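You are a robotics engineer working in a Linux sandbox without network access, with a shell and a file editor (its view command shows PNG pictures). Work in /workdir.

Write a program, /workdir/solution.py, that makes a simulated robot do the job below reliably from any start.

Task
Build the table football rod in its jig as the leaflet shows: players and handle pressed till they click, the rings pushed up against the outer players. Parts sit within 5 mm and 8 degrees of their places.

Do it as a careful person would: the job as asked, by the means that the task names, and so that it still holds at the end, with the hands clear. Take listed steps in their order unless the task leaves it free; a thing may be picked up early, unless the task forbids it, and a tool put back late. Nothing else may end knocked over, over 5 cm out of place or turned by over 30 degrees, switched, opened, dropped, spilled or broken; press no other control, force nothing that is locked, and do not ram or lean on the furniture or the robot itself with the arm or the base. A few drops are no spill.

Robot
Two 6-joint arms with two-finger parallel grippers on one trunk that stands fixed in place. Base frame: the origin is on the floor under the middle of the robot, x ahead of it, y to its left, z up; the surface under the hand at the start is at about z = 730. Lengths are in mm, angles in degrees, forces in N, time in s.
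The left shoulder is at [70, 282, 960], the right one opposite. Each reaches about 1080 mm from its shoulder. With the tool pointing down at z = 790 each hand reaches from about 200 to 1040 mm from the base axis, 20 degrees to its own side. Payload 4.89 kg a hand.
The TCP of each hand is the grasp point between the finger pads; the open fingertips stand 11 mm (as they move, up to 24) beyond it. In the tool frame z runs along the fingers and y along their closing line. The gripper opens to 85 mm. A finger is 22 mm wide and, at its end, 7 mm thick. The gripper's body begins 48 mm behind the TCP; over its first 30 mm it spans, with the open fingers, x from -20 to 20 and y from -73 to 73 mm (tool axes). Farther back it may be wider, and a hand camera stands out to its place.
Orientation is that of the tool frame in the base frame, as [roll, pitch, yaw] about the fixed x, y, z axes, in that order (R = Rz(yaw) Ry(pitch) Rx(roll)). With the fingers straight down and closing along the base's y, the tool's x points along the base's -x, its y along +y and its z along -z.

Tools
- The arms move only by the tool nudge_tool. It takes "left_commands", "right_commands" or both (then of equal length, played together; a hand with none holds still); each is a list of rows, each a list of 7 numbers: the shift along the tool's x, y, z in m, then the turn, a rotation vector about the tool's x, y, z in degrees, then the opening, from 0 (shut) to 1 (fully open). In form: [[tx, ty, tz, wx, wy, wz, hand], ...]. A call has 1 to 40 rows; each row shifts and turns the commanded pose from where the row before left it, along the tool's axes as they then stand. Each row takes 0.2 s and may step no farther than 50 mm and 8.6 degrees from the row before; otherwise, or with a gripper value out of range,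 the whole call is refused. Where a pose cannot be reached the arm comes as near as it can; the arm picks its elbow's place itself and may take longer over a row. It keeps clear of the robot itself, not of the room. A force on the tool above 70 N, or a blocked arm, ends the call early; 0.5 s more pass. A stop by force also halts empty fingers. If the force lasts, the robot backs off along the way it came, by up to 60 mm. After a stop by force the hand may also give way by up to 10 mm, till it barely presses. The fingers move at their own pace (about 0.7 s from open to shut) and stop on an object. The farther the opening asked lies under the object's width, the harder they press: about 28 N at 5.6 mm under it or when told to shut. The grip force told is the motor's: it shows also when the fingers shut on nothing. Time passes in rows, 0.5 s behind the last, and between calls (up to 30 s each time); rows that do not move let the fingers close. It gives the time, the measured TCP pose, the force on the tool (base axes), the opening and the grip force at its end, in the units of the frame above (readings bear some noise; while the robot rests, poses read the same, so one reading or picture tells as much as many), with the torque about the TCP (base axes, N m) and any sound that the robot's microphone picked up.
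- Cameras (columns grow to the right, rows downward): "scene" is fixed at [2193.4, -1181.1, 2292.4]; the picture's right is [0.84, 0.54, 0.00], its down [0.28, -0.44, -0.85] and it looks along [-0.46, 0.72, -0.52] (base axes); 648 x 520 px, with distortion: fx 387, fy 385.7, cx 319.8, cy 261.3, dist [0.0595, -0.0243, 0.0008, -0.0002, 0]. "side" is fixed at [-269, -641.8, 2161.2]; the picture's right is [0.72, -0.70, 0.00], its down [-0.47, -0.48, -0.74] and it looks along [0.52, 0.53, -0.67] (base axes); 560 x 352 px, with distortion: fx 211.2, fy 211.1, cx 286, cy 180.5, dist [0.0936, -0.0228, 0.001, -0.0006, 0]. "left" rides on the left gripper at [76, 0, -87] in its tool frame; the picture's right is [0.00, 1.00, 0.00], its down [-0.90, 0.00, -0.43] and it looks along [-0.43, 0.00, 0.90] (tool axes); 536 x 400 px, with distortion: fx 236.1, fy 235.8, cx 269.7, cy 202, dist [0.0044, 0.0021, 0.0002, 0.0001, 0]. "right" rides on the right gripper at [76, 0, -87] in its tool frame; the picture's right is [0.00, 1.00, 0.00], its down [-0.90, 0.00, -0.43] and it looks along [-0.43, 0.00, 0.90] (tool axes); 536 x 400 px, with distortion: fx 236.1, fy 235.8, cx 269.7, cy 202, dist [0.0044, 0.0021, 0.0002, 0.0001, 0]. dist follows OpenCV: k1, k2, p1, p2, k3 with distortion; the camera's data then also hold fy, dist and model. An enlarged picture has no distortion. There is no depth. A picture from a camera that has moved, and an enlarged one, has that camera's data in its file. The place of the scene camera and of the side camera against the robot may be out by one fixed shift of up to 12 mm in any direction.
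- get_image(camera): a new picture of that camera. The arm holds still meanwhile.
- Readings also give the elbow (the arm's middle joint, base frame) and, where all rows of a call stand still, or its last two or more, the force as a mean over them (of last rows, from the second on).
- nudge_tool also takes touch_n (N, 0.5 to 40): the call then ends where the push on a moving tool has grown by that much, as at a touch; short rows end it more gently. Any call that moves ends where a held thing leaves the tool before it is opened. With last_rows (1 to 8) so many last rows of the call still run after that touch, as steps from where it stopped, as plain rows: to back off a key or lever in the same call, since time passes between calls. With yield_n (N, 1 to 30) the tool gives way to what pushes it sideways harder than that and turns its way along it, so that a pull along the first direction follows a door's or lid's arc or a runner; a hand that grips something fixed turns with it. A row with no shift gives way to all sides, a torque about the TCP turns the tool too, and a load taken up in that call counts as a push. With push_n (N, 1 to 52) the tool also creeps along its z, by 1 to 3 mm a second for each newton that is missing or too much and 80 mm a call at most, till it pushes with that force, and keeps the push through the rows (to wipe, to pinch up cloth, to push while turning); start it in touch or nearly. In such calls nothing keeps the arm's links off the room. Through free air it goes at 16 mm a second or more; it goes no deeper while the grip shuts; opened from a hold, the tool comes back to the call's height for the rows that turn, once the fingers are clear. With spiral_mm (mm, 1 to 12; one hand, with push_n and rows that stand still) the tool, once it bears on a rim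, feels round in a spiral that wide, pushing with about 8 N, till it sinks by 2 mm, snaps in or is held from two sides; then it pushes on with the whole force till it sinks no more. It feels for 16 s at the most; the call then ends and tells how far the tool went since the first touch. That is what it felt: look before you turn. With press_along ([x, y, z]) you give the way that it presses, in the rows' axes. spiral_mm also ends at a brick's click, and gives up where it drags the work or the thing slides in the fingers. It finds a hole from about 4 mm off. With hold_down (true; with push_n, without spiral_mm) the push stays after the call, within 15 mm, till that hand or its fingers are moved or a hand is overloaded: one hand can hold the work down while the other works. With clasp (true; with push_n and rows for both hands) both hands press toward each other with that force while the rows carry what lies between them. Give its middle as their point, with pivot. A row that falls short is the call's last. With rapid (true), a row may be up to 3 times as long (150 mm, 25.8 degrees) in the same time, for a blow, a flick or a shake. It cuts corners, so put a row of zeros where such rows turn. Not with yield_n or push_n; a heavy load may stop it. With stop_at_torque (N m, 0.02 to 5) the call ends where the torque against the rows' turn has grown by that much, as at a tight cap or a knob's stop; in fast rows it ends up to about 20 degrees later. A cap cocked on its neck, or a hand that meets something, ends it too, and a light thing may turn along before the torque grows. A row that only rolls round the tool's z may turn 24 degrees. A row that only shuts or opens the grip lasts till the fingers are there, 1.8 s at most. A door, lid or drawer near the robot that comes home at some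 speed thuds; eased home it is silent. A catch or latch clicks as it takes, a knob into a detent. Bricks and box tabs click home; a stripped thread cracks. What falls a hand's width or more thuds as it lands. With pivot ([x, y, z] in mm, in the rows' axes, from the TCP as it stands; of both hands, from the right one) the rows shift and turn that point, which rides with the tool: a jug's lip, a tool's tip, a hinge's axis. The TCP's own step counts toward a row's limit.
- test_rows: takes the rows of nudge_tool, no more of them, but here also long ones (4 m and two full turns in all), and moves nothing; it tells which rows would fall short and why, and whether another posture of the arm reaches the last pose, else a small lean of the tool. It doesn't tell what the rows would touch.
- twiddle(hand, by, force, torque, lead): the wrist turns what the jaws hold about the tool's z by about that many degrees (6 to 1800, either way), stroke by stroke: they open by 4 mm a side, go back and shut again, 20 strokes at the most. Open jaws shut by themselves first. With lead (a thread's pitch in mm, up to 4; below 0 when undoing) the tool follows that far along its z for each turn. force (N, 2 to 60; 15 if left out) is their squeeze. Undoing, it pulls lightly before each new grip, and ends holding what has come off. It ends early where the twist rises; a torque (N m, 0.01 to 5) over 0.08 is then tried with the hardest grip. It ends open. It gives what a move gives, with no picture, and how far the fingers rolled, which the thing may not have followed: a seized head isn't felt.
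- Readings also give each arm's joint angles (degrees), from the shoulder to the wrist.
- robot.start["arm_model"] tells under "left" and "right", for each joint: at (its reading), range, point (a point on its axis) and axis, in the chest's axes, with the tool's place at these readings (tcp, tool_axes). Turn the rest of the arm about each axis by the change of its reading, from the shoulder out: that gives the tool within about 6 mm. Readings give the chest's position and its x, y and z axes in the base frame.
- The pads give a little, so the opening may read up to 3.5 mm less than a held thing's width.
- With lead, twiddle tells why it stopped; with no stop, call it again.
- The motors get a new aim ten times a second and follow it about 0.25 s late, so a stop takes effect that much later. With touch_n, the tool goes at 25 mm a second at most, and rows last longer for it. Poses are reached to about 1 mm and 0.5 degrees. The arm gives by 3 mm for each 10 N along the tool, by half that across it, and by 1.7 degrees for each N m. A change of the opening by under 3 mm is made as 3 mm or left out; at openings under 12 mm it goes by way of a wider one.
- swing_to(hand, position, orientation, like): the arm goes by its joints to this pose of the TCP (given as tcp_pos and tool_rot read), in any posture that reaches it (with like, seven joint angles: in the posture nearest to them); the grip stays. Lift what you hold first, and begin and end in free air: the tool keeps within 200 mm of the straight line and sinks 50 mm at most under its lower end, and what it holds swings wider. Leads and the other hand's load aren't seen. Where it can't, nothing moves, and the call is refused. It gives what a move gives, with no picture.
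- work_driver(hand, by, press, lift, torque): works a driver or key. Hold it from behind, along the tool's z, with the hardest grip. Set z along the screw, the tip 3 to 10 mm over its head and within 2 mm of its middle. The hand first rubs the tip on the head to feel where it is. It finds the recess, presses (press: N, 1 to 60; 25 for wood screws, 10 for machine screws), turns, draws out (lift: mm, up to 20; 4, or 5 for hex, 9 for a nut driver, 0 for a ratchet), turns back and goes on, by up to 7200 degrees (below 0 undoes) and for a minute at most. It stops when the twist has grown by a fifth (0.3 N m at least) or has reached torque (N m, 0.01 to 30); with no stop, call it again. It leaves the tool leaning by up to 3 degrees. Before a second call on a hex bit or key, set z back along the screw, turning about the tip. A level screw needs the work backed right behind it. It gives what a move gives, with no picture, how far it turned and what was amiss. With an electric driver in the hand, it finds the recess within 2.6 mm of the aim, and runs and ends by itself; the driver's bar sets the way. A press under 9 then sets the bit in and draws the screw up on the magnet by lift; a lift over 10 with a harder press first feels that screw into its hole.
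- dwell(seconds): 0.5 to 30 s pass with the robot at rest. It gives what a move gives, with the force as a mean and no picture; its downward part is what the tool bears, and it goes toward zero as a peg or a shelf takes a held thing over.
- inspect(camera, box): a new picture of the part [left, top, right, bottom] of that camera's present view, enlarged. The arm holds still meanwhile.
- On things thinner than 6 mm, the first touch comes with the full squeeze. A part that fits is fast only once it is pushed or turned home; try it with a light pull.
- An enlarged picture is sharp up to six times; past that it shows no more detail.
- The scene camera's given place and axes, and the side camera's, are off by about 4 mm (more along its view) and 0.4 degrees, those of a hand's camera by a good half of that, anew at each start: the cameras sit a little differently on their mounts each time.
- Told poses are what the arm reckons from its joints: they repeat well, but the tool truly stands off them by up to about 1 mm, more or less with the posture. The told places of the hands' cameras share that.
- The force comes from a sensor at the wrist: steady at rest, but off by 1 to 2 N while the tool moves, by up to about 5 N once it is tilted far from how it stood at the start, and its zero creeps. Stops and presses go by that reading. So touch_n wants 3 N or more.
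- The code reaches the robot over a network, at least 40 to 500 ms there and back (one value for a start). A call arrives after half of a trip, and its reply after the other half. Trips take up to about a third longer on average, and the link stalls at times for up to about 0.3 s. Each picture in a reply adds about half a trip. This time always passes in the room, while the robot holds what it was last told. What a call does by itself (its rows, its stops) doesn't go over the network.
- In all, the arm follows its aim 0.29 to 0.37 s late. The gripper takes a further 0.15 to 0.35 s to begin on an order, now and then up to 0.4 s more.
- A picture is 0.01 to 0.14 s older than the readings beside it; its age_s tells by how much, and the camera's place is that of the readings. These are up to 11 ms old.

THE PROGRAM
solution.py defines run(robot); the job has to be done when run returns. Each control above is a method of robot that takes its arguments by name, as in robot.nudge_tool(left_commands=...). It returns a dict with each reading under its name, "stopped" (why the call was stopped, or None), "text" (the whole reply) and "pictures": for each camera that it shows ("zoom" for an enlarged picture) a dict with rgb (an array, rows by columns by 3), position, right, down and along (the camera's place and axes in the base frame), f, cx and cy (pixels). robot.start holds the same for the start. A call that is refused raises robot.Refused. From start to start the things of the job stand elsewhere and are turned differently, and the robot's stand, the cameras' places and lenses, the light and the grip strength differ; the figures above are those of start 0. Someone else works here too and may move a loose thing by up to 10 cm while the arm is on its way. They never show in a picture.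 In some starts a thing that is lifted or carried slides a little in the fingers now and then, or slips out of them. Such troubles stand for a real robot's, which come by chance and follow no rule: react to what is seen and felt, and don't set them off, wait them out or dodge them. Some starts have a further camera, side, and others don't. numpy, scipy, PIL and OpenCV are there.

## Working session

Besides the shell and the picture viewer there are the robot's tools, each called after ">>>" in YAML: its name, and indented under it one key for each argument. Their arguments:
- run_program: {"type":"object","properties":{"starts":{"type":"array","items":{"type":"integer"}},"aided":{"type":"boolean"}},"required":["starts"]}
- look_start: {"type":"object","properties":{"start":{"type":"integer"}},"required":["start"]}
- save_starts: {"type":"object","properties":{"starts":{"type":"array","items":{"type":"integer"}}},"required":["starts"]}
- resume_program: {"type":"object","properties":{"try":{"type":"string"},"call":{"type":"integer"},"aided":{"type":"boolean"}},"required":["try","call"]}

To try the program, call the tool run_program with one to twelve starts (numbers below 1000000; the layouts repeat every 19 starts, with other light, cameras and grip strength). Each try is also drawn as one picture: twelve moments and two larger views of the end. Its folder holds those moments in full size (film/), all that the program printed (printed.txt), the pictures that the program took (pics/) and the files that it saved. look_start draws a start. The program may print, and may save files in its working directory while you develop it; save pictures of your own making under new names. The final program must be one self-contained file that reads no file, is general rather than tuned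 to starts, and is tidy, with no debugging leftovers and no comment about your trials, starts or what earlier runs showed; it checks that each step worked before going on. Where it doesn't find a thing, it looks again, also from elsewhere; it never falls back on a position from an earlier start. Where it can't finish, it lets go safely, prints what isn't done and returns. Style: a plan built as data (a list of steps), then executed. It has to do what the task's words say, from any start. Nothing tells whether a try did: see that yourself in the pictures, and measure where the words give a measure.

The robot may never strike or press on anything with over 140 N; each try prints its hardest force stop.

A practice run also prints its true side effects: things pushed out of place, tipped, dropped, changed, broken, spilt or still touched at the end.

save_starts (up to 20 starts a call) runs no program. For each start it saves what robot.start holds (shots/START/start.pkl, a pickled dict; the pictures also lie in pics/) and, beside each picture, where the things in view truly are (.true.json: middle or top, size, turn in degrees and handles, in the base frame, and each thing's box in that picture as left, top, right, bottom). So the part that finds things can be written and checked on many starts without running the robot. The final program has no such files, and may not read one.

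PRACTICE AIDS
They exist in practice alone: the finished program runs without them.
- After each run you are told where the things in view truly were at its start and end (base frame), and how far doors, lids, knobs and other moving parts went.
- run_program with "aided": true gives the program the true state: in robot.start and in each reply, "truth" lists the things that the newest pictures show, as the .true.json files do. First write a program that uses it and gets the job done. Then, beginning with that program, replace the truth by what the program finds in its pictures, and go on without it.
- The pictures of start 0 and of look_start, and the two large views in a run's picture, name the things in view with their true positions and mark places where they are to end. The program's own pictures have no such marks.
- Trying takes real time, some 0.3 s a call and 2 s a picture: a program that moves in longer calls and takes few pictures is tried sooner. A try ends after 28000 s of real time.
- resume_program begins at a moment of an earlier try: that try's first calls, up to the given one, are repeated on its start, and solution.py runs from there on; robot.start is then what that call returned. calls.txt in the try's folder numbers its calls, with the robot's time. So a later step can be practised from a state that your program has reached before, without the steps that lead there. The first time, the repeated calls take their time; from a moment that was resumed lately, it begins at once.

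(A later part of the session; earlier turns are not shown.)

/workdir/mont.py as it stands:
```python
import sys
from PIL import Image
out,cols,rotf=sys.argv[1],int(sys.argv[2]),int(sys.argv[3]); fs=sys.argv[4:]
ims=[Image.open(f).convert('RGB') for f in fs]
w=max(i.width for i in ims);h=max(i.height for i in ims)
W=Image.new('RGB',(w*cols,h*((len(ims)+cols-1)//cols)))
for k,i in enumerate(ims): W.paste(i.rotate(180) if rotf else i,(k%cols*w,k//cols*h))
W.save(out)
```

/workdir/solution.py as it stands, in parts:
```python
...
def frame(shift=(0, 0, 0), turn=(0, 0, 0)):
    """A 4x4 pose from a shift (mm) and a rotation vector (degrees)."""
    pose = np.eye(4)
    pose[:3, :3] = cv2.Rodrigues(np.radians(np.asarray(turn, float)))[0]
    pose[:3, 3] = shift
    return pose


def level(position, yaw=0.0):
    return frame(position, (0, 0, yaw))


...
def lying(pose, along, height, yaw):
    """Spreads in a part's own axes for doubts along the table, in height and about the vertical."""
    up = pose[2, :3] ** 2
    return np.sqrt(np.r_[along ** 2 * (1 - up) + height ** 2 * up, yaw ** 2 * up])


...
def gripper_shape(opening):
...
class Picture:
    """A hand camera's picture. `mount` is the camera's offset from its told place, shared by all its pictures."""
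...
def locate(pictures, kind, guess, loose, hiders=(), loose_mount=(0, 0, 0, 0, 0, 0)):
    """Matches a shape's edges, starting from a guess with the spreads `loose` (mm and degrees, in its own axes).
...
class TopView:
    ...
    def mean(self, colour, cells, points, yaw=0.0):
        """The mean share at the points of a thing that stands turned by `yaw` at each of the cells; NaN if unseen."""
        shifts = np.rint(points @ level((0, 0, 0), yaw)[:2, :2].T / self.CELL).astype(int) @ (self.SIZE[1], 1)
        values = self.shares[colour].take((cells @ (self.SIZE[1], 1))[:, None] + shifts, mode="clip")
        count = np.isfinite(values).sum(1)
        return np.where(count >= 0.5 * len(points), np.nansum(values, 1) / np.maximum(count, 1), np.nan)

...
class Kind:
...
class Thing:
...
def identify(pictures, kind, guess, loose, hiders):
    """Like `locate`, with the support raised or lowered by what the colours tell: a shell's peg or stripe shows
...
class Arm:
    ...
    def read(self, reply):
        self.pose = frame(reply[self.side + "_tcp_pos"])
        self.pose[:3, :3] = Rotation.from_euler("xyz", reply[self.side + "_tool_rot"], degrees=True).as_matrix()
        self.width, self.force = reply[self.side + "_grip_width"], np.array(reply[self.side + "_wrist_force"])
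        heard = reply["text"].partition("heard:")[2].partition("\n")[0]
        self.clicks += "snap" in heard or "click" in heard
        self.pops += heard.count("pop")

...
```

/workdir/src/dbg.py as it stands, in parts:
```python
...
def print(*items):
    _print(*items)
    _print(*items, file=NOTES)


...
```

View /workdir/v/c701.png

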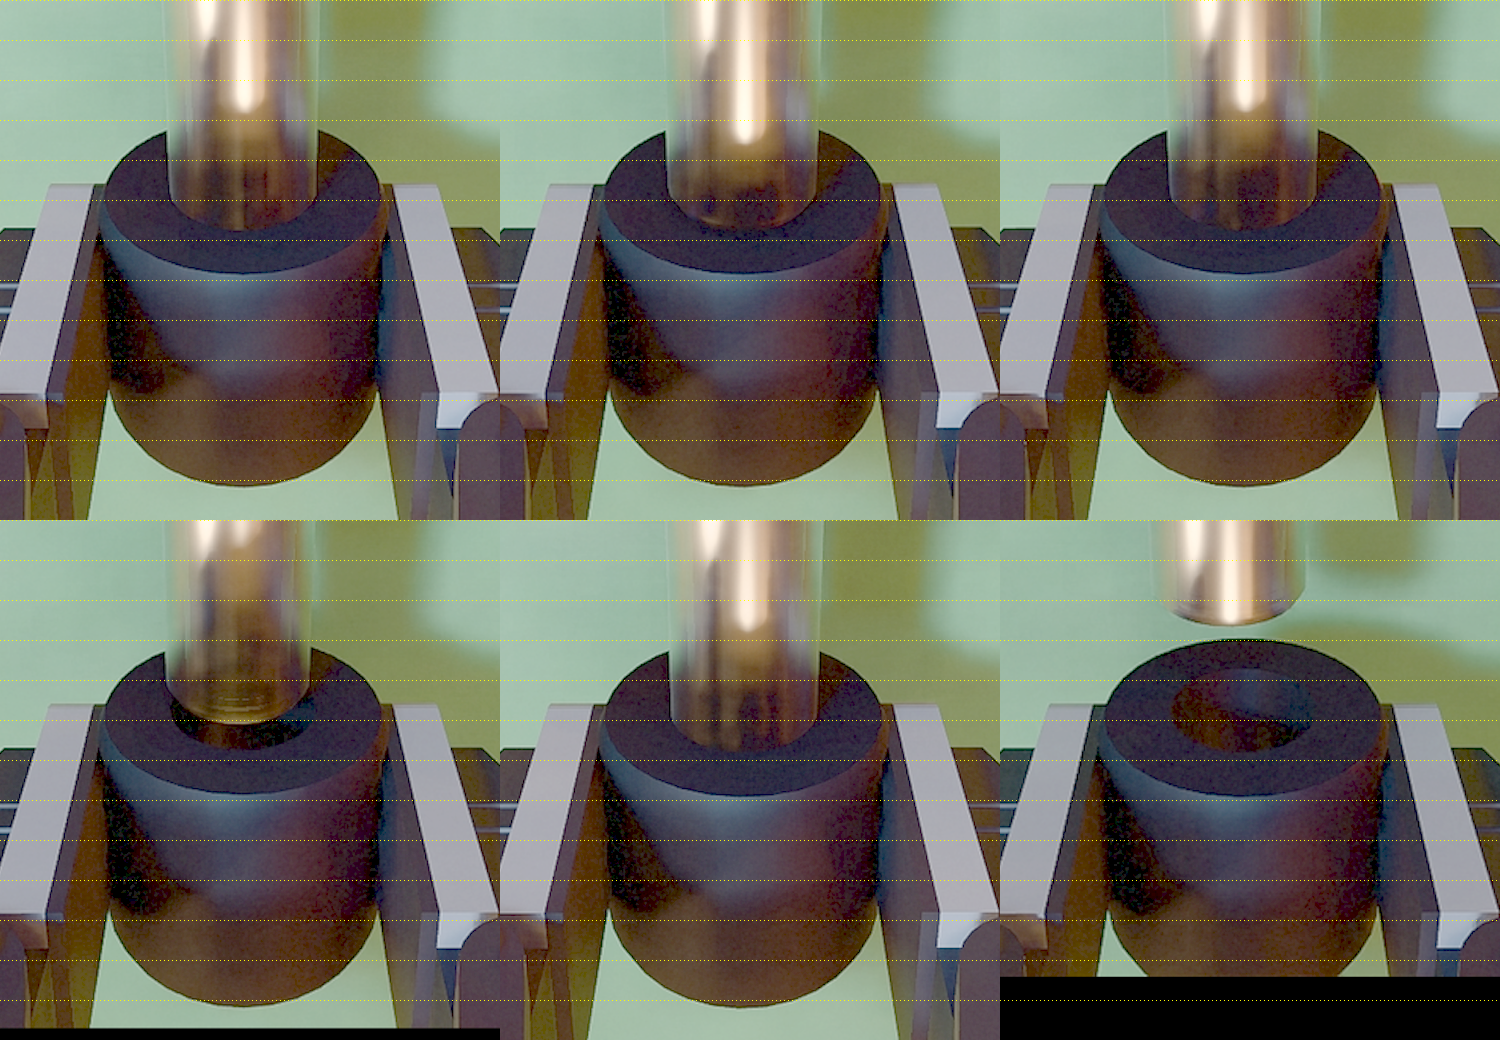

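>>> run_program:
  starts: [710,711,712,713,714,715,716,717,718,719]

```text
start 710: the program ran to its end; ended at 872 s after 535 calls; force stops 0; side effects: none; picture: runs/065_start710/film.png
truly, at the start (base frame, mm): player back shell middle [435.0, 389.0, 739.0], turned -49.0 degrees; player back shell middle [328.0, -178.0, 739.0], turned -159.0 degrees; player back shell middle [392.0, -468.0, 739.0], turned 38.0 degrees; football rod middle [631.0, -30.0, 758.0], turned 0.0 degrees; spacer middle [572.0, 124.0, 749.0], turned 0.0 degrees; buffer middle [572.0, -24.0, 751.0], turned 91.0 degrees; spacer middle [572.0, 199.0, 749.0], turned 0.0 degrees; buffer middle [572.0, -89.0, 751.0], turned -90.0 degrees; bearing middle [572.0, 55.0, 753.0], turned 180.0 degrees; player front shell middle [560.0, 398.0, 737.0], turned 31.0 degrees; player front shell middle [342.0, 113.0, 737.0], turned 2.0 degrees; player front shell middle [435.0, -306.0, 737.0], turned 103.0 degrees; rod handle middle [572.0, -205.0, 750.0], turned -2.0 degrees; leaflet middle [804.0, 67.0, 863.0], turned -80.0 degrees
truly, at the end (base frame, mm): player back shell middle [456.0, 199.0, 770.0], turned -90.0 degrees; player back shell middle [457.0, 11.0, 770.0], turned -90.0 degrees; player back shell middle [457.0, -180.0, 770.0], turned -90.0 degrees; football rod middle [475.0, -24.0, 775.0], turned -180.0 degrees; spacer middle [476.0, -204.0, 774.0], turned 0.0 degrees; buffer middle [475.0, 242.0, 774.0], turned 179.0 degrees; spacer middle [475.0, 222.0, 774.0], turned 5.0 degrees; buffer middle [476.0, -224.0, 774.0], turned 180.0 degrees; bearing middle [476.0, -248.0, 774.0], turned -180.0 degrees; player front shell middle [456.0, 199.0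, 782.0], turned -90.0 degrees; player front shell middle [457.0, 11.0, 782.0], turned -90.0 degrees; player front shell middle [457.0, -180.0, 782.0], turned -90.0 degrees; rod handle middle [476.0, -324.0, 774.0], turned 0.0 degrees; wash nozzle middle [430.0, -840.0, 746.0], turned -90.0 degrees; wash nozzle middle [370.0, -840.0, 746.0], turned -90.0 degrees; wash nozzle middle [490.0, -840.0, 746.0], turned -90.0 degrees
Trouble in 'lay the left front shell': the front shell slipped out of the fingers
Trouble in 'lay the left front shell': the front shell slipped out of the fingers
The rod is built.

start 711: the program ran to its end; ended at 784 s after 406 calls; force stops 0; side effects: none; picture: runs/065_start711/film.png
truly, at the start (base frame, mm): player back shell middle [483.0, 183.0, 739.0], turned -98.0 degrees; player back shell middle [397.0, -209.0, 739.0], turned 136.0 degrees; player back shell middle [537.0, -585.0, 739.0], turned -70.0 degrees; football rod middle [731.0, -130.0, 758.0], turned 0.0 degrees; spacer middle [671.0, 24.0, 749.0], turned 0.0 degrees; buffer middle [672.0, -124.0, 751.0], turned 91.0 degrees; spacer middle [671.0, 99.0, 749.0], turned 0.0 degrees; buffer middle [672.0, -189.0, 751.0], turned -90.0 degrees; bearing middle [672.0, -45.0, 753.0], turned -180.0 degrees; player front shell middle [572.0, 289.0, 737.0], turned 39.0 degrees; player front shell middle [426.0, 63.0, 737.0], turned -1.0 degrees; player front shell middle [495.0, -439.0, 737.0], turned 130.0 degrees; rod handle middle [672.0, -305.0, 750.0], turned -2.0 degrees
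truly, at the end (base frame, mm): player back shell middle [555.0, 99.0, 770.0], turned -90.0 degrees; player back shell middle [556.0, -89.0, 770.0], turned -90.0 degrees; player back shell middle [557.0, -279.0, 770.0], turned -90.0 degrees; football rod middle [575.0, -123.0, 775.0], turned -180.0 degrees; spacer middle [576.0, -303.0, 774.0], turned -180.0 degrees; buffer middle [574.0, 142.0, 774.0], turned 178.0 degrees; spacer middle [574.0, 122.0, 774.0], turned 171.0 degrees; buffer middle [576.0, -323.0, 774.0], turned 0.0 degrees; bearing middle [576.0, -347.0, 774.0], turned -180.0 degrees; player front shell middle [555.0, 99.0, 782.0], turned -90.0 degrees; player front shell middle [556.0, -89.0, 782.0], turned -90.0 degrees; player front shell middle [557.0, -279.0, 782.0], turned -91.0 degrees; rod handle middle [576.0, -423.0, 774.0], turned 178.0 degrees
The rod is built.

start 712: the program ran to its end; ended at 667 s after 388 calls; force stops 0; side effects: none; picture: runs/065_start712/film.png
truly, at the start (base frame, mm): player back shell middle [500.0, 288.0, 739.0], turned 82.0 degrees; player back shell middle [331.0, -233.0, 739.0], turned 35.0 degrees; player back shell middle [356.0, -410.0, 739.0], turned 11.0 degrees; football rod middle [631.0, -30.0, 758.0], turned 0.0 degrees; spacer middle [572.0, 124.0, 749.0], turned 0.0 degrees; buffer middle [572.0, -24.0, 751.0], turned 91.0 degrees; spacer middle [572.0, 199.0, 749.0], turned 0.0 degrees; buffer middle [572.0, -89.0, 751.0], turned -90.0 degrees; bearing middle [572.0, 55.0, 753.0], turned 180.0 degrees; player front shell middle [408.0, 400.0, 737.0], turned 55.0 degrees; player front shell middle [329.0, 200.0, 737.0], turned 157.0 degrees; player front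 shell middle [473.0, -349.0, 737.0], turned 67.0 degrees; rod handle middle [572.0, -205.0, 750.0], turned -2.0 degrees; leaflet middle [808.0, -73.0, 863.0], turned -92.0 degrees
truly, at the end (base frame, mm): player back shell middle [455.0, 200.0, 770.0], turned -90.0 degrees; player back shell middle [456.0, 11.0, 770.0], turned -90.0 degrees; player back shell middle [457.0, -180.0, 770.0], turned -90.0 degrees; football rod middle [475.0, -23.0, 775.0], turned -180.0 degrees; spacer middle [476.0, -203.0, 774.0], turned 0.0 degrees; buffer middle [474.0, 243.0, 774.0], turned 180.0 degrees; spacer middle [474.0, 223.0, 774.0], turned 178.0 degrees; buffer middle [476.0, -223.0, 774.0], turned -180.0 degrees; bearing middle [476.0, -247.0, 774.0], turned -180.0 degrees; player front shell middle [455.0, 200.0, 782.0], turned -90.0 degrees; player front shell middle [456.0, 11.0, 782.0], turned -90.0 degrees; player front shell middle [457.0, -180.0, 782.0], turned -90.0 degrees; rod handle middle [477.0, -323.0, 774.0], turned 1.0 degrees; wash nozzle middle [430.0, -840.0, 746.0], turned -90.0 degrees; wash nozzle middle [370.0, -840.0, 746.0], turned -90.0 degrees; wash nozzle middle [490.0, -840.0, 746.0], turned -90.0 degrees
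The rod is built.

start 713: the program ran to its end; ended at 693 s after 388 calls; force stops 0; side effects: none; picture: runs/065_start713/film.png
truly, at the start (base frame, mm): player back shell middle [697.0, 238.0, 739.0], turned 169.0 degrees; player back shell middle [611.0, -439.0, 739.0], turned -32.0 degrees; player back shell middle [482.0, -343.0, 739.0], turned 155.0 degrees; football rod middle [781.0, -130.0, 758.0], turned 0.0 degrees; spacer middle [721.0, 24.0, 749.0], turned 0.0 degrees; buffer middle [722.0, -124.0, 751.0], turned 91.0 degrees; spacer middle [722.0, 99.0, 749.0], turned 0.0 degrees; buffer middle [722.0, -189.0, 751.0], turned -90.0 degrees; bearing middle [722.0, -45.0, 753.0], turned 180.0 degrees; player front shell middle [527.0, 222.0, 737.0], turned 119.0 degrees; player front shell middle [484.0, -101.0, 737.0], turned -12.0 degrees; player front shell middle [560.0, -639.0, 737.0], turned 80.0 degrees; rod handle middle [722.0, -305.0, 750.0], turned -2.0 degrees
truly, at the end (base frame, mm): player back shell middle [606.0, 99.0, 770.0], turned -90.0 degrees; player back shell middle [607.0, -280.0, 770.0], turned -90.0 degrees; player back shell middle [606.0, -89.0, 770.0], turned -90.0 degrees; football rod middle [625.0, -123.0, 775.0], turned -180.0 degrees; spacer middle [626.0, -303.0, 774.0], turned -1.0 degrees; buffer middle [624.0, 143.0, 774.0], turned -180.0 degrees; spacer middle [624.0, 123.0, 774.0], turned 1.0 degrees; buffer middle [626.0, -323.0, 774.0], turned 1.0 degrees; bearing middle [626.0, -347.0, 774.0], turned -180.0 degrees; player front shell middle [606.0, 99.0, 782.0], turned -90.0 degrees; player front shell middle [606.0, -90.0, 782.0], turned -90.0 degrees; player front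 shell middle [607.0, -280.0, 782.0], turned -90.0 degrees; rod handle middle [627.0, -423.0, 774.0], turned 1.0 degrees
The rod is built.

start 714: the program ran to its end; ended at 571 s after 378 calls; force stops 0; side effects: none; picture: runs/065_start714/film.png
truly, at the start (base frame, mm): player back shell middle [457.0, 410.0, 739.0], turned -100.0 degrees; player back shell middle [366.0, -103.0, 739.0], turned -17.0 degrees; player back shell middle [456.0, -476.0, 739.0], turned 46.0 degrees; football rod middle [681.0, -30.0, 758.0], turned 0.0 degrees; spacer middle [622.0, 124.0, 749.0], turned 0.0 degrees; buffer middle [622.0, -24.0, 751.0], turned 91.0 degrees; spacer middle [622.0, 199.0, 749.0], turned 0.0 degrees; buffer middle [622.0, -89.0, 751.0], turned -90.0 degrees; bearing middle [622.0, 55.0, 753.0], turned 180.0 degrees; player front shell middle [368.0, 227.0, 737.0], turned -161.0 degrees; player front shell middle [356.0, 52.0, 737.0], turned -8.0 degrees; player front shell middle [453.0, -323.0, 737.0], turned -121.0 degrees; rod handle middle [622.0, -205.0, 750.0], turned -2.0 degrees; leaflet middle [826.0, -106.0, 863.0], turned -93.0 degrees
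truly, at the end (base frame, mm): player back shell middle [507.0, 199.0, 770.0], turned -90.0 degrees; player back shell middle [507.0, 11.0, 770.0], turned -90.0 degrees; player back shell middle [507.0, -180.0, 770.0], turned -90.0 degrees; football rod middle [525.0, -23.0, 775.0], turned 180.0 degrees; spacer middle [526.0, -203.0, 774.0], turned 0.0 degrees; buffer middle [525.0, 242.0, 774.0], turned 177.0 degrees; spacer middle [525.0, 222.0, 774.0], turned 178.0 degrees; buffer middle [526.0, -223.0, 774.0], turned 0.0 degrees; bearing middle [526.0, -247.0, 774.0], turned 0.0 degrees; player front shell middle [507.0, 199.0, 782.0], turned -90.0 degrees; player front shell middle [507.0, 11.0, 782.0], turned -90.0 degrees; player front shell middle [507.0, -179.0, 782.0], turned -90.0 degrees; rod handle middle [526.0, -323.0, 774.0], turned 1.0 degrees; wash nozzle middle [420.0, -840.0, 746.0], turned -90.0 degrees; wash nozzle middle [480.0, -840.0, 746.0], turned -90.0 degrees; wash nozzle middle [540.0, -840.0, 746.0], turned -90.0 degrees
The rod is built.

start 715: the program ran to its end; ended at 728 s after 505 calls; force stops 0; side effects: none; picture: runs/065_start715/film.png
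truly, at the start (base frame, mm): player back shell middle [468.0, 264.0, 739.0], turned -123.0 degrees; player back shell middle [434.0, -75.0, 739.0], turned -169.0 degrees; player back shell middle [538.0, -362.0, 739.0], turned 45.0 degrees; football rod middle [731.0, -80.0, 758.0], turned 0.0 degrees; spacer middle [672.0, 74.0, 749.0], turned 0.0 degrees; buffer middle [672.0, -74.0, 751.0], turned 91.0 degrees; spacer middle [672.0, 149.0, 749.0], turned 0.0 degrees; buffer middle [672.0, -139.0, 751.0], turned -90.0 degrees; bearing middle [672.0, 5.0, 753.0], turned 180.0 degrees; player front shell middle [660.0, 278.0, 737.0], turned 84.0 degrees; player front shell middle [422.0, 67.0, 737.0], turned -125.0 degrees; player front shell middle [514.0, -508.0, 737.0], turned -110.0 degrees; rod handle middle [672.0, -255.0, 750.0], turned -2.0 degrees; leaflet middle [896.0, -113.0, 863.0], turned -84.0 degrees
truly, at the end (base frame, mm): player back shell middle [556.0, 149.0, 770.0], turned -90.0 degrees; player back shell middle [556.0, -39.0, 770.0], turned -90.0 degrees; player back shell middle [557.0, -230.0, 770.0], turned -90.0 degrees; football rod middle [575.0, -74.0, 775.0], turned -180.0 degrees; spacer middle [576.0, -253.0, 774.0], turned 0.0 degrees; buffer middle [575.0, 192.0, 774.0], turned 0.0 degrees; spacer middle [575.0, 172.0, 774.0], turned 0.0 degrees; buffer middle [576.0, -273.0, 774.0], turned -180.0 degrees; bearing middle [576.0, -297.0, 774.0], turned -180.0 degrees; player front shell middle [556.0, 149.0, 782.0], turned -90.0 degrees; player front shell middle [556.0, -40.0, 782.0], turned -90.0 degrees; player front shell middle [557.0, -230.0, 782.0], turned -90.0 degrees; rod handle middle [576.0, -374.0, 774.0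], turned 180.0 degrees; wash nozzle middle [470.0, -890.0, 746.0], turned -90.0 degrees
Trouble in 'put the handle on': the handle does not go onto the rod
The rod is built.

start 716: the program ran to its end; ended at 594 s after 396 calls; force stops 0; side effects: none; picture: runs/065_start716/film.png
truly, at the start (base frame, mm): player back shell middle [380.0, 190.0, 739.0], turned -150.0 degrees; player back shell middle [384.0, -168.0, 739.0], turned 9.0 degrees; player back shell middle [562.0, -483.0, 739.0], turned 4.0 degrees; football rod middle [681.0, -80.0, 758.0], turned 0.0 degrees; spacer middle [622.0, 74.0, 749.0], turned 0.0 degrees; buffer middle [622.0, -74.0, 751.0], turned 91.0 degrees; spacer middle [622.0, 149.0, 749.0], turned 0.0 degrees; buffer middle [622.0, -139.0, 751.0], turned -90.0 degrees; bearing middle [622.0, 5.0, 753.0], turned 180.0 degrees; player front shell middle [543.0, 311.0, 737.0], turned 44.0 degrees; player front shell middle [379.0, 7.0, 737.0], turned 23.0 degrees; player front shell middle [479.0, -355.0, 737.0], turned 63.0 degrees; rod handle middle [622.0, -255.0, 750.0], turned -2.0 degrees; leaflet middle [857.0, -44.0, 863.0], turned -82.0 degrees
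truly, at the end (base frame, mm): player back shell middle [505.0, 149.0, 770.0], turned -90.0 degrees; player back shell middle [506.0, -39.0, 770.0], turned -90.0 degrees; player back shell middle [507.0, -230.0, 770.0], turned -90.0 degrees; football rod middle [525.0, -73.0, 775.0], turned -180.0 degrees; spacer middle [526.0, -253.0, 774.0], turned 0.0 degrees; buffer middle [524.0, 192.0, 774.0], turned 180.0 degrees; spacer middle [524.0, 172.0, 774.0], turned 2.0 degrees; buffer middle [526.0, -273.0, 774.0], turned 0.0 degrees; bearing middle [526.0, -298.0, 774.0], turned -180.0 degrees; player front shell middle [505.0, 149.0, 782.0], turned -91.0 degrees; player front shell middle [506.0, -39.0, 782.0], turned -90.0 degrees; player front shell middle [507.0, -230.0, 782.0], turned -90.0 degrees; rod handle middle [527.0, -373.0, 774.0], turned 0.0 degrees; wash nozzle middle [420.0, -890.0, 746.0], turned -90.0 degrees; wash nozzle middle [480.0, -890.0, 746.0], turned -90.0 degrees
The rod is built.

start 717: the program ran to its end; ended at 621 s after 409 calls; force stops 0; side effects: none; picture: runs/065_start717/film.png
truly, at the start (base frame, mm): player back shell middle [362.0, 248.0, 739.0], turned -167.0 degrees; player back shell middle [369.0, -277.0, 739.0], turned -15.0 degrees; player back shell middle [559.0, -460.0, 739.0], turned -154.0 degrees; football rod middle [681.0, -80.0, 758.0], turned 0.0 degrees; spacer middle [622.0, 74.0, 749.0], turned 0.0 degrees; buffer middle [622.0, -74.0, 751.0], turned 91.0 degrees; spacer middle [622.0, 149.0, 749.0], turned 0.0 degrees; buffer middle [622.0, -139.0, 751.0], turned -90.0 degrees; bearing middle [622.0, 5.0, 753.0], turned 180.0 degrees; player front shell middle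 [565.0, 279.0, 737.0], turned 115.0 degrees; player front shell middle [388.0, -41.0, 737.0], turned 7.0 degrees; player front shell middle [399.0, -434.0, 737.0], turned -24.0 degrees; rod handle middle [622.0, -255.0, 750.0], turned -2.0 degrees; leaflet middle [838.0, 29.0, 863.0], turned -82.0 degrees
truly, at the end (base frame, mm): player back shell middle [505.0, 150.0, 770.0], turned -90.0 degrees; player back shell middle [506.0, -39.0, 770.0], turned -90.0 degrees; player back shell middle [507.0, -230.0, 770.0], turned -90.0 degrees; football rod middle [525.0, -73.0, 775.0], turned -180.0 degrees; spacer middle [526.0, -253.0, 774.0], turned -180.0 degrees; buffer middle [524.0, 194.0, 774.0], turned 0.0 degrees; spacer middle [524.0, 174.0, 774.0], turned 0.0 degrees; buffer middle [526.0, -273.0, 774.0], turned 180.0 degrees; bearing middle [526.0, -297.0, 774.0], turned 179.0 degrees; player front shell middle [505.0, 150.0, 782.0], turned -90.0 degrees; player front shell middle [506.0, -40.0, 782.0], turned -89.0 degrees; player front shell middle [507.0, -230.0, 782.0], turned -90.0 degrees; rod handle middle [527.0, -373.0, 774.0], turned 0.0 degrees; wash nozzle middle [420.0, -890.0, 746.0], turned -90.0 degrees; wash nozzle middle [480.0, -890.0, 746.0], turned -90.0 degrees
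The rod is built.

start 718: the program ran to its end; ended at 766 s after 430 calls; force stops 0; side effects: none; picture: runs/065_start718/film.png
truly, at the start (base frame, mm): player back shell middle [358.0, 329.0, 739.0], turned -154.0 degrees; player back shell middle [335.0, -250.0, 739.0], turned 9.0 degrees; player back shell middle [350.0, -395.0, 739.0], turned -93.0 degrees; football rod middle [631.0, -130.0, 758.0], turned 0.0 degrees; spacer middle [571.0, 24.0, 749.0], turned 0.0 degrees; buffer middle [572.0, -124.0, 751.0], turned 91.0 degrees; spacer middle [572.0, 99.0, 749.0], turned 0.0 degrees; buffer middle [572.0, -189.0, 751.0], turned -90.0 degrees; bearing middle [572.0, -45.0, 753.0], turned 180.0 degrees; player front shell middle [321.0, -40.0, 737.0], turned -46.0 degrees; player front shell middle [370.0, 177.0, 737.0], turned 81.0 degrees; player front shell middle [532.0, -451.0, 737.0], turned -89.0 degrees; rod handle middle [572.0, -305.0, 750.0], turned -2.0 degrees; leaflet middle [799.0, -142.0, 863.0], turned -87.0 degrees
truly, at the end (base frame, mm): player back shell middle [456.0, 99.0, 770.0], turned -90.0 degrees; player back shell middle [456.0, -89.0, 770.0], turned -90.0 degrees; player back shell middle [456.0, -280.0, 770.0], turned -90.0 degrees; football rod middle [475.0, -123.0, 775.0], turned -180.0 degrees; spacer middle [476.0, -303.0, 774.0], turned 180.0 degrees; buffer middle [475.0, 143.0, 774.0], turned 0.0 degrees; spacer middle [475.0, 123.0, 774.0], turned 0.0 degrees; buffer middle [476.0, -323.0, 774.0], turned 180.0 degrees; bearing middle [476.0, -347.0, 774.0], turned 180.0 degrees; player front shell middle [456.0, -89.0, 782.0], turned -90.0 degrees; player front shell middle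 [456.0, 99.0, 782.0], turned -90.0 degrees; player front shell middle [456.0, -280.0, 782.0], turned -90.0 degrees; rod handle middle [476.0, -423.0, 774.0], turned 1.0 degrees
Trouble in 'lay the left front shell': the front shell slipped out of the fingers
The rod is built.

start 719: the program ran to its end; ended at 610 s after 399 calls; force stops 0; side effects: none; picture: runs/065_start719/film.png
truly, at the start (base frame, mm): player back shell middle [439.0, 405.0, 739.0], turned -140.0 degrees; player back shell middle [383.0, -166.0, 739.0], turned 33.0 degrees; player back shell middle [420.0, -322.0, 739.0], turned 63.0 degrees; football rod middle [681.0, -30.0, 758.0], turned 0.0 degrees; spacer middle [622.0, 124.0, 749.0], turned 0.0 degrees; buffer middle [622.0, -24.0, 751.0], turned 91.0 degrees; spacer middle [622.0, 199.0, 749.0], turned 0.0 degrees; buffer middle [622.0, -89.0, 751.0], turned -90.0 degrees; bearing middle [622.0, 55.0, 753.0], turned 180.0 degrees; player front shell middle [441.0, 298.0, 737.0], turned 91.0 degrees; player front shell middle [371.0, 84.0, 737.0], turned 52.0 degrees; player front shell middle [483.0, -515.0, 737.0], turned -37.0 degrees; rod handle middle [622.0, -205.0, 750.0], turned -2.0 degrees; leaflet middle [814.0, -95.0, 863.0], turned -92.0 degrees
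truly, at the end (base frame, mm): player back shell middle [506.0, 199.0, 770.0], turned -90.0 degrees; player back shell middle [506.0, 11.0, 770.0], turned -90.0 degrees; player back shell middle [505.0, -180.0, 770.0], turned -90.0 degrees; football rod middle [525.0, -23.0, 775.0], turned 180.0 degrees; spacer middle [525.0, -203.0, 774.0], turned 0.0 degrees; buffer middle [525.0, 242.0, 774.0], turned 180.0 degrees; spacer middle [526.0, 222.0, 774.0], turned 1.0 degrees; buffer middle [524.0, -223.0, 774.0], turned 180.0 degrees; bearing middle [524.0, -247.0, 774.0], turned 0.0 degrees; player front shell middle [506.0, 199.0, 782.0], turned -91.0 degrees; player front shell middle [506.0, 11.0, 782.0], turned -90.0 degrees; player front shell middle [505.0, -180.0, 782.0], turned -90.0 degrees; rod handle middle [524.0, -323.0, 774.0], turned 0.0 degrees; wash nozzle middle [420.0, -840.0, 746.0], turned -90.0 degrees; wash nozzle middle [480.0, -840.0, 746.0], turned -90.0 degrees; wash nozzle middle [540.0, -840.0, 746.0], turned -90.0 degrees
The rod is built.
```

```bash
cd /workdir && ls runs/065_start715/pics | grep png | tail -60 | tr '\n' ' '; echo; ls runs/065_start711/pics | grep png | tail -8 | tr '\n' ' '; echo; ls runs/064_start704/pics | grep png | tail -8 | tr '\n' ' '; grep -h Trouble runs/06[45]_*/printed.txt | sed 's/.*: //' | sort | uniq -c
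```

```text
262_right.png 263_zoom.png 269_zoom.png 290_zoom.png 293_zoom.png 301_zoom.png 307_left.png 310_zoom.png 313_zoom.png 323_zoom.png 326_zoom.png 332_left.png 337_zoom.png 340_zoom.png 349_zoom.png 355_right.png 358_zoom.png 361_zoom.png 370_zoom.png 373_zoom.png 375_zoom.png 378_zoom.png 380_zoom.png 383_zoom.png 385_zoom.png 388_zoom.png 393_right.png 397_zoom.png 400_zoom.png 407_zoom.png 414_right.png 417_zoom.png 420_zoom.png 428_zoom.png 433_zoom.png 437_zoom.png 441_zoom.png 445_zoom.png 449_zoom.png 453_zoom.png 457_zoom.png 461_zoom.png 465_zoom.png 470_zoom.png 474_zoom.png 478_zoom.png 482_zoom.png 495_zoom.png 497_zoom.png 499_zoom.png 502_zoom.png 505_zoom.png 512_zoom.png 517_zoom.png 523_right.png 525_right.png 537_right.png 539_right.png 544_left.png 550_left.png 
408_zoom.png 416_zoom.png 422_right.png 424_right.png 438_right.png 441_right.png 445_left.png 452_left.png 
390_zoom.png 397_zoom.png 403_right.png 405_right.png 420_right.png 422_right.png 426_left.png 433_left.png       2 no hand could take the handle where it lay
      2 the back shell slipped out of the fingers
      1 the bearing slipped out of the fingers
      1 the buffer does not go onto the rod
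      4 the front shell slipped out of the fingers
      1 the handle does not go onto the rod
      1 the handle slipped out of the fingers
      1 the spacer does not go onto the rod
```

```bash
cd /workdir && P=runs/065_start715/pics && python3 mont.py v/a715.png 3 0 $P/420_zoom.png $P/428_zoom.png $P/437_zoom.png $P/482_zoom.png $P/497_zoom.png $P/512_zoom.png && python3 mont.py v/ends.png 3 0 runs/065_start715/pics/539_right.png runs/065_start715/pics/550_left.png runs/065_start711/pics/441_right.png runs/065_start711/pics/452_left.png runs/064_start704/pics/422_right.png runs/064_start704/pics/433_left.png
```

```text
(no output)
```

View /workdir/v/a715.png

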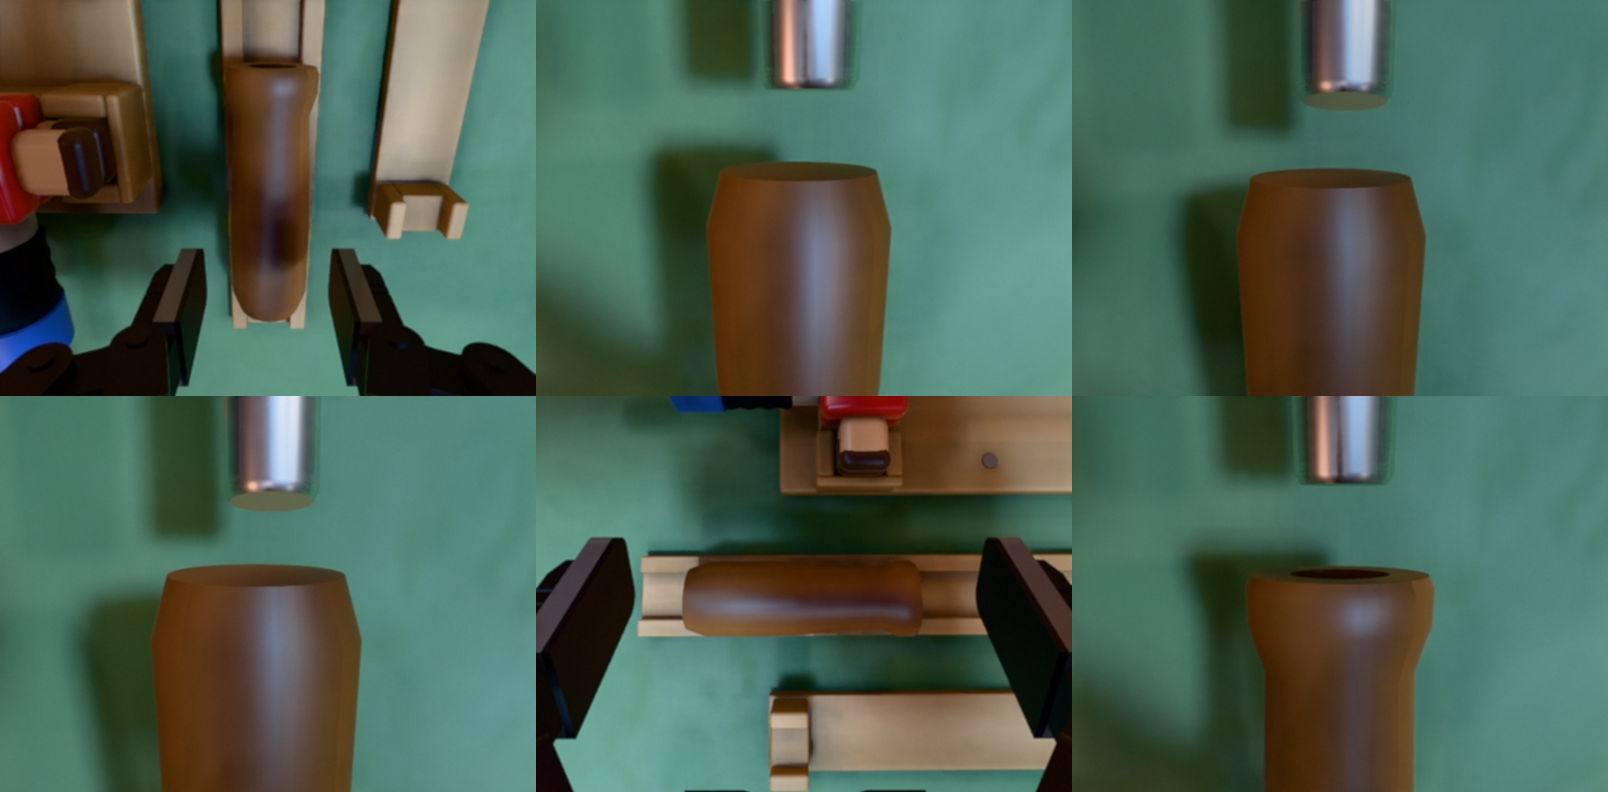

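View /workdir/v/ends.png

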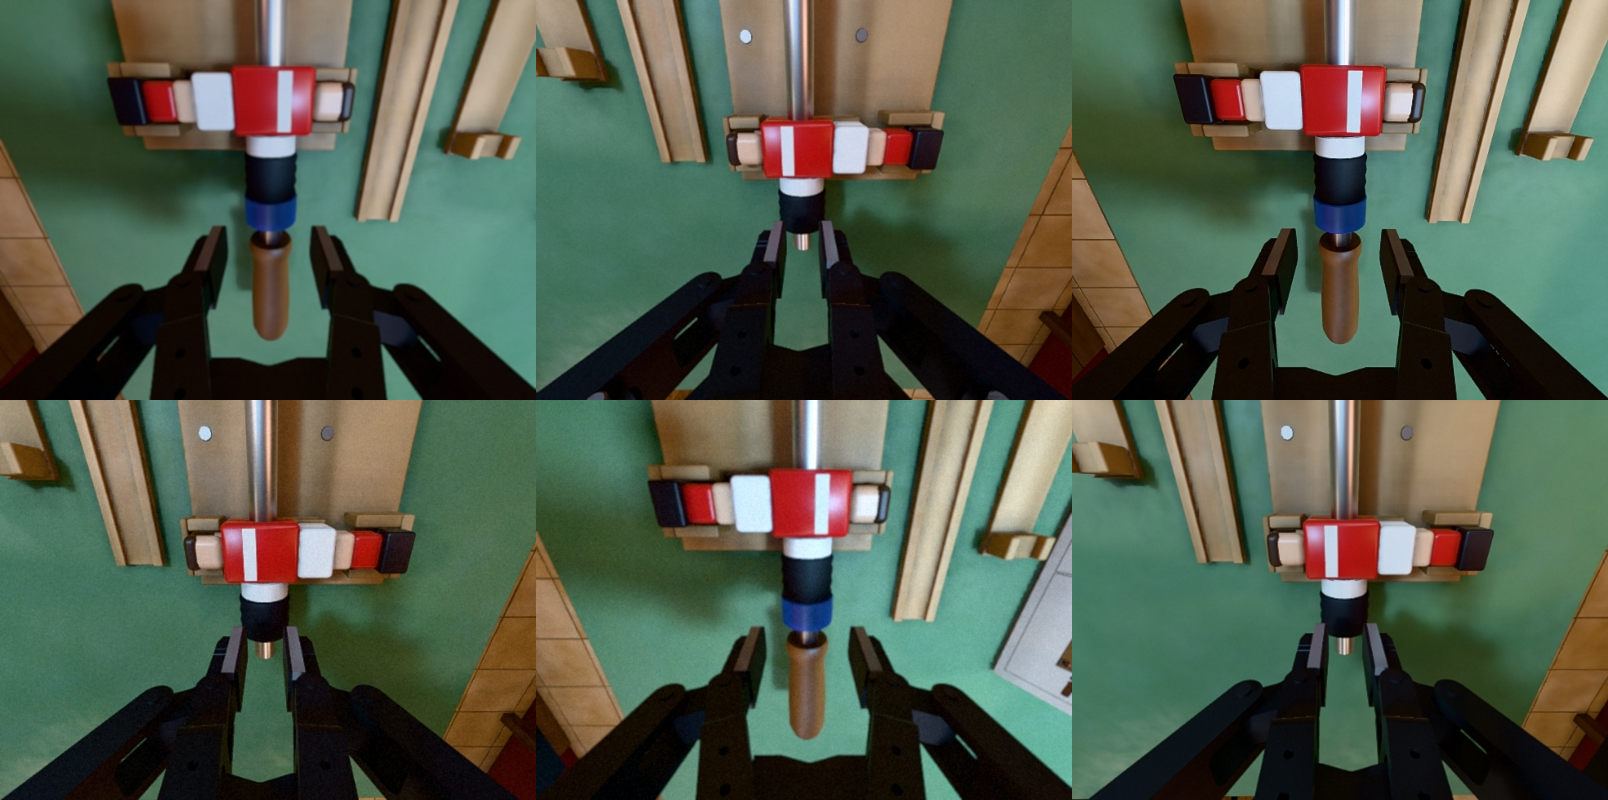

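```bash
cd /workdir && export OMP_NUM_THREADS=1 && cat > t49.py <<'P'
import sys, json, glob, os, re, pickle, importlib.util, numpy as np
from PIL import Image
spec=importlib.util.spec_from_file_location('S','solution.py'); S=importlib.util.module_from_spec(spec); spec.loader.exec_module(S)
print(open(glob.glob('runs/065_start715/pics/420_zoom.json')[0]).read())
print(os.listdir('runs/065_start715'))
print(open('runs/065_start715/printed.txt').read()[:300])
P
python3 t49.py; ls -d runs/0[3-6]*_start[4-7]* | wc -l; ls -d runs/*start6[01]* | tr '\n' ' '
```

```text
{"position": [669.8, -192.5, 888.6], "right": [1.0, 0.0084, 0.0021], "down": [0.0067, -0.9047, 0.4259], "along": [0.0055, -0.4259, -0.9048], "f": 390.7, "cx": 269.1, "cy": 210.2, "age_s": 0.105}
['film', 'calls.txt', 'solution.py', 'printed.txt', 'pics', 'film.png']
Trouble in 'put the handle on': the handle does not go onto the rod
The rod is built.

86
runs/059_start600 runs/059_start601 runs/059_start602 runs/059_start603 runs/059_start604 runs/059_start605 runs/059_start606 runs/059_start607 runs/059_start608 runs/059_start609 runs/060_start610 runs/060_start611 runs/060_start612 runs/060_start613 runs/060_start614 runs/060_start615 runs/060_start616 runs/060_start617 runs/060_start618 runs/060_start619 
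```

```bash
cd /workdir && export OMP_NUM_THREADS=1 && cat > t49.py <<'P'
import sys, json, glob, os, re, pickle, importlib.util, numpy as np
from PIL import Image
spec=importlib.util.spec_from_file_location('S',sys.argv[1] if len(sys.argv)>1 else 'solution.py'); S=importlib.util.module_from_spec(spec); spec.loader.exec_module(S)
CAM=np.eye(4); CAM[:3,3]=(76,0,-87); CAM[:3,:3]=np.column_stack([(0,1,0),(-0.9048,0,-0.4259),(-0.4259,0,0.9048)])
# handle start by layout (start % 19)
H={700:(622,-205),701:(722,-255),702:(622,-205),703:(722,-255),704:(572,-255),705:(622,-205),706:(672,-205),707:(722,-255),708:(722,-305),709:(522,-305),
   710:(572,-205),711:(672,-305),712:(572,-205),713:(722,-305),714:(622,-205),715:(672,-255),716:(622,-255),717:(622,-255),718:(572,-305)}
H={k%19:v for k,v in H.items()}
def load(f,width=42):
    d=json.load(open(f)); d['rgb']=np.asarray(Image.open(f[:-5]+'.png').convert('RGB'))
    p=S.Picture(d,np.eye(4),None); p.gripper=S.Thing(S.Kind('g',S.gripper_shape(width)),p.told@np.linalg.inv(CAM)); return p
def cases():
  for run in sorted(glob.glob('runs/059_*')+glob.glob('runs/060_*')+glob.glob('runs/06[45]_*')):
    n=int(run.split('start')[1]); hx,hy=H[n%19]; got=[]
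    for f in sorted(glob.glob(run+'/pics/*_zoom.json')):
        d=json.load(open(f)); x,y,z=d['position']
        if int(os.path.basename(f)[:3])>330 and abs(x-hx)<10 and 52<y-hy<72 and 875<z<950 and d['along'][1]<-0.3: got.append(f)
    for f in got[:2]: yield f,hx,hy
if __name__=='__main__':
  for f,hx,hy in cases():
    p=load(f); g=S.level((hx,hy,750),-90)
    g,_=S.locate([p],S.HANDLE,g,(4,4,3,0,0.3,2))
    res=[]
    for k in range(3):
        gg=g@S.frame(np.random.default_rng(k).normal(size=3)*(1,0.7,0.4))
        doubts=(5,2,5) if p.told[2,3]>915 else (2,1.5,2)
        res.append([S.identify([p],S.HANDLE,gg@S.level((0,0,0),t),S.lying(gg,*doubts),[])[1] for t in (0,180)])
    res=np.array(res)
    print(f[5:],round(p.told[2,3]),np.round(res.mean(0),2),'margin',np.round(res[:,0]-res[:,1],2),flush=True)
P
time python3 t49.py
```

```text
059_start600/pics/376_zoom.json 933 [0.88 0.61] margin [0.22 0.32 0.27]
059_start600/pics/379_zoom.json 884 [0.91 0.67] margin [0.26 0.22 0.25]
059_start601/pics/463_zoom.json 932 [0.94 0.63] margin [0.23 0.33 0.35]
059_start601/pics/466_zoom.json 884 [0.99 0.67] margin [0.33 0.3  0.31]
059_start602/pics/381_zoom.json 933 [0.82 0.62] margin [0.19 0.16 0.24]
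059_start602/pics/384_zoom.json 884 [0.78 0.67] margin [ 0.2   0.18 -0.07]
059_start603/pics/452_zoom.json 933 [0.89 0.57] margin [0.31 0.34 0.3 ]
059_start603/pics/456_zoom.json 884 [0.94 0.6 ] margin [0.37 0.28 0.36]
059_start604/pics/383_zoom.json 931 [0.97 0.63] margin [0.38 0.32 0.33]
059_start604/pics/386_zoom.json 884 [0.97 0.66] margin [0.31 0.32 0.3 ]
059_start605/pics/399_zoom.json 933 [1.   0.62] margin [0.42 0.39 0.34]
059_start605/pics/402_zoom.json 884 [0.97 0.67] margin [0.32 0.31 0.28]
059_start606/pics/378_zoom.json 932 [1.01 0.66] margin [0.32 0.34 0.41]
059_start606/pics/381_zoom.json 884 [1.01 0.74] margin [0.28 0.27 0.27]
059_start607/pics/440_zoom.json 933 [0.83 0.61] margin [0.21 0.21 0.22]
059_start607/pics/443_zoom.json 884 [0.96 0.8 ] margin [0.07 0.2  0.2 ]
059_start608/pics/406_zoom.json 933 [1.04 0.66] margin [0.32 0.46 0.35]
059_start608/pics/409_zoom.json 884 [0.97 0.7 ] margin [0.29 0.27 0.26]
059_start609/pics/414_zoom.json 932 [0.87 0.61] margin [0.26 0.26 0.25]
059_start609/pics/417_zoom.json 884 [0.93 0.7 ] margin [0.26 0.19 0.23]
060_start610/pics/412_zoom.json 934 [0.8 0.6] margin [0.2  0.22 0.18]
060_start610/pics/415_zoom.json 884 [0.98 0.72] margin [0.26 0.28 0.27]
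060_start611/pics/400_zoom.json 933 [1.08 0.68] margin [0.38 0.39 0.41]
060_start611/pics/403_zoom.json 885 [0.97 0.72] margin [0.25 0.23 0.26]
060_start612/pics/408_zoom.json 881 [0.92 0.68] margin [0.26 0.24 0.25]
060_start613/pics/433_zoom.json 932 [1.03 0.62] margin [0.42 0.4  0.41]
060_start613/pics/436_zoom.json 883 [0.99 0.69] margin [0.28 0.31 0.31]
060_start614/pics/432_zoom.json 931 [1.08 0.72] margin [0.33 0.4  0.36]
060_start614/pics/435_zoom.json 884 [1.02 0.72] margin [0.29 0.3  0.31]
060_start615/pics/428_zoom.json 932 [1.04 0.59] margin [0.5  0.51 0.34]
060_start615/pics/431_zoom.json 884 [1.02 0.75] margin [0.27 0.28 0.27]
060_start616/pics/403_zoom.json 932 [0.92 0.6 ] margin [0.33 0.35 0.3 ]
060_start616/pics/406_zoom.json 884 [1.   0.77] margin [0.25 0.23 0.23]
060_start617/pics/385_zoom.json 932 [1.01 0.63] margin [0.36 0.35 0.44]
060_start617/pics/388_zoom.json 884 [0.97 0.74] margin [0.24 0.22 0.25]
060_start618/pics/413_zoom.json 933 [1.02 0.64] margin [0.38 0.33 0.43]
060_start618/pics/416_zoom.json 885 [0.99 0.73] margin [0.29 0.26 0.24]
060_start619/pics/400_zoom.json 883 [0.86 0.63] margin [0.21 0.27 0.2 ]
064_start700/pics/489_zoom.json 934 [0.94 0.57] margin [0.35 0.42 0.32]
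064_start700/pics/492_zoom.json 884 [0.95 0.72] margin [0.25 0.24 0.22]
064_start701/pics/583_zoom.json 932 [0.97 0.66] margin [0.31 0.31 0.32]
064_start701/pics/586_zoom.json 884 [0.95 0.72] margin [0.23 0.24 0.23]
064_start702/pics/400_zoom.json 934 [1.01 0.65] margin [0.33 0.32 0.41]
064_start702/pics/403_zoom.json 884 [1.01 0.69] margin [0.31 0.35 0.29]
064_start703/pics/393_zoom.json 932 [1.02 0.66] margin [0.34 0.32 0.44]
064_start703/pics/396_zoom.json 884 [0.99 0.7 ] margin [0.3  0.28 0.3 ]
064_start704/pics/387_zoom.json 931 [0.76 0.6 ] margin [0.14 0.15 0.17]
064_start704/pics/390_zoom.json 883 [0.9  0.62] margin [0.26 0.28 0.29]
064_start705/pics/414_zoom.json 932 [0.91 0.59] margin [0.31 0.32 0.32]
064_start705/pics/417_zoom.json 884 [0.94 0.73] margin [0.2  0.23 0.22]
064_start706/pics/383_zoom.json 933 [1.01 0.7 ] margin [0.28 0.34 0.3 ]
064_start706/pics/386_zoom.json 885 [0.98 0.74] margin [0.25 0.23 0.22]
064_start707/pics/382_zoom.json 882 [0.94 0.62] margin [0.32 0.3  0.34]
064_start708/pics/454_zoom.json 884 [0.99 0.77] margin [0.21 0.22 0.23]
064_start709/pics/457_zoom.json 931 [1.03 0.64] margin [0.4  0.38 0.39]
064_start709/pics/460_zoom.json 885 [1.  0.7] margin [0.31 0.3  0.31]
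065_start710/pics/537_zoom.json 932 [1.06 0.71] margin [0.3  0.38 0.38]
065_start710/pics/540_zoom.json 884 [0.99 0.67] margin [0.33 0.31 0.32]
065_start711/pics/405_zoom.json 933 [0.99 0.65] margin [0.34 0.34 0.34]
065_start711/pics/408_zoom.json 885 [1.05 0.72] margin [0.36 0.31 0.33]
065_start712/pics/385_zoom.json 931 [0.9  0.65] margin [0.24 0.25 0.26]
065_start712/pics/388_zoom.json 884 [0.99 0.71] margin [0.28 0.28 0.28]
065_start713/pics/389_zoom.json 931 [1.05 0.68] margin [0.35 0.37 0.37]
065_start713/pics/392_zoom.json 883 [1.03 0.75] margin [0.29 0.27 0.29]
065_start714/pics/372_zoom.json 933 [0.98 0.57] margin [0.41 0.41 0.41]
065_start714/pics/375_zoom.json 883 [0.97 0.64] margin [0.33 0.29 0.35]
065_start715/pics/417_zoom.json 935 [0.95 0.59] margin [0.4  0.29 0.38]
065_start715/pics/420_zoom.json 889 [0.83 0.66] margin [0.16 0.2  0.15]
065_start716/pics/394_zoom.json 933 [0.99 0.63] margin [0.38 0.32 0.36]
065_start716/pics/397_zoom.json 884 [0.99 0.66] margin [0.32 0.33 0.34]
065_start717/pics/397_zoom.json 932 [0.95 0.63] margin [0.32 0.34 0.29]
065_start717/pics/400_zoom.json 885 [0.95 0.65] margin [0.27 0.3  0.31]
065_start718/pics/423_zoom.json 930 [0.87 0.66] margin [0.18 0.22 0.21]
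065_start718/pics/426_zoom.json 883 [0.91 0.69] margin [0.23 0.21 0.23]
065_start719/pics/393_zoom.json 933 [1.07 0.68] margin [0.39 0.42 0.37]
065_start719/pics/396_zoom.json 884 [1.03 0.66] margin [0.39 0.32 0.42]
real	0m45.049s
user	0m44.387s
sys	0m0.552s
```

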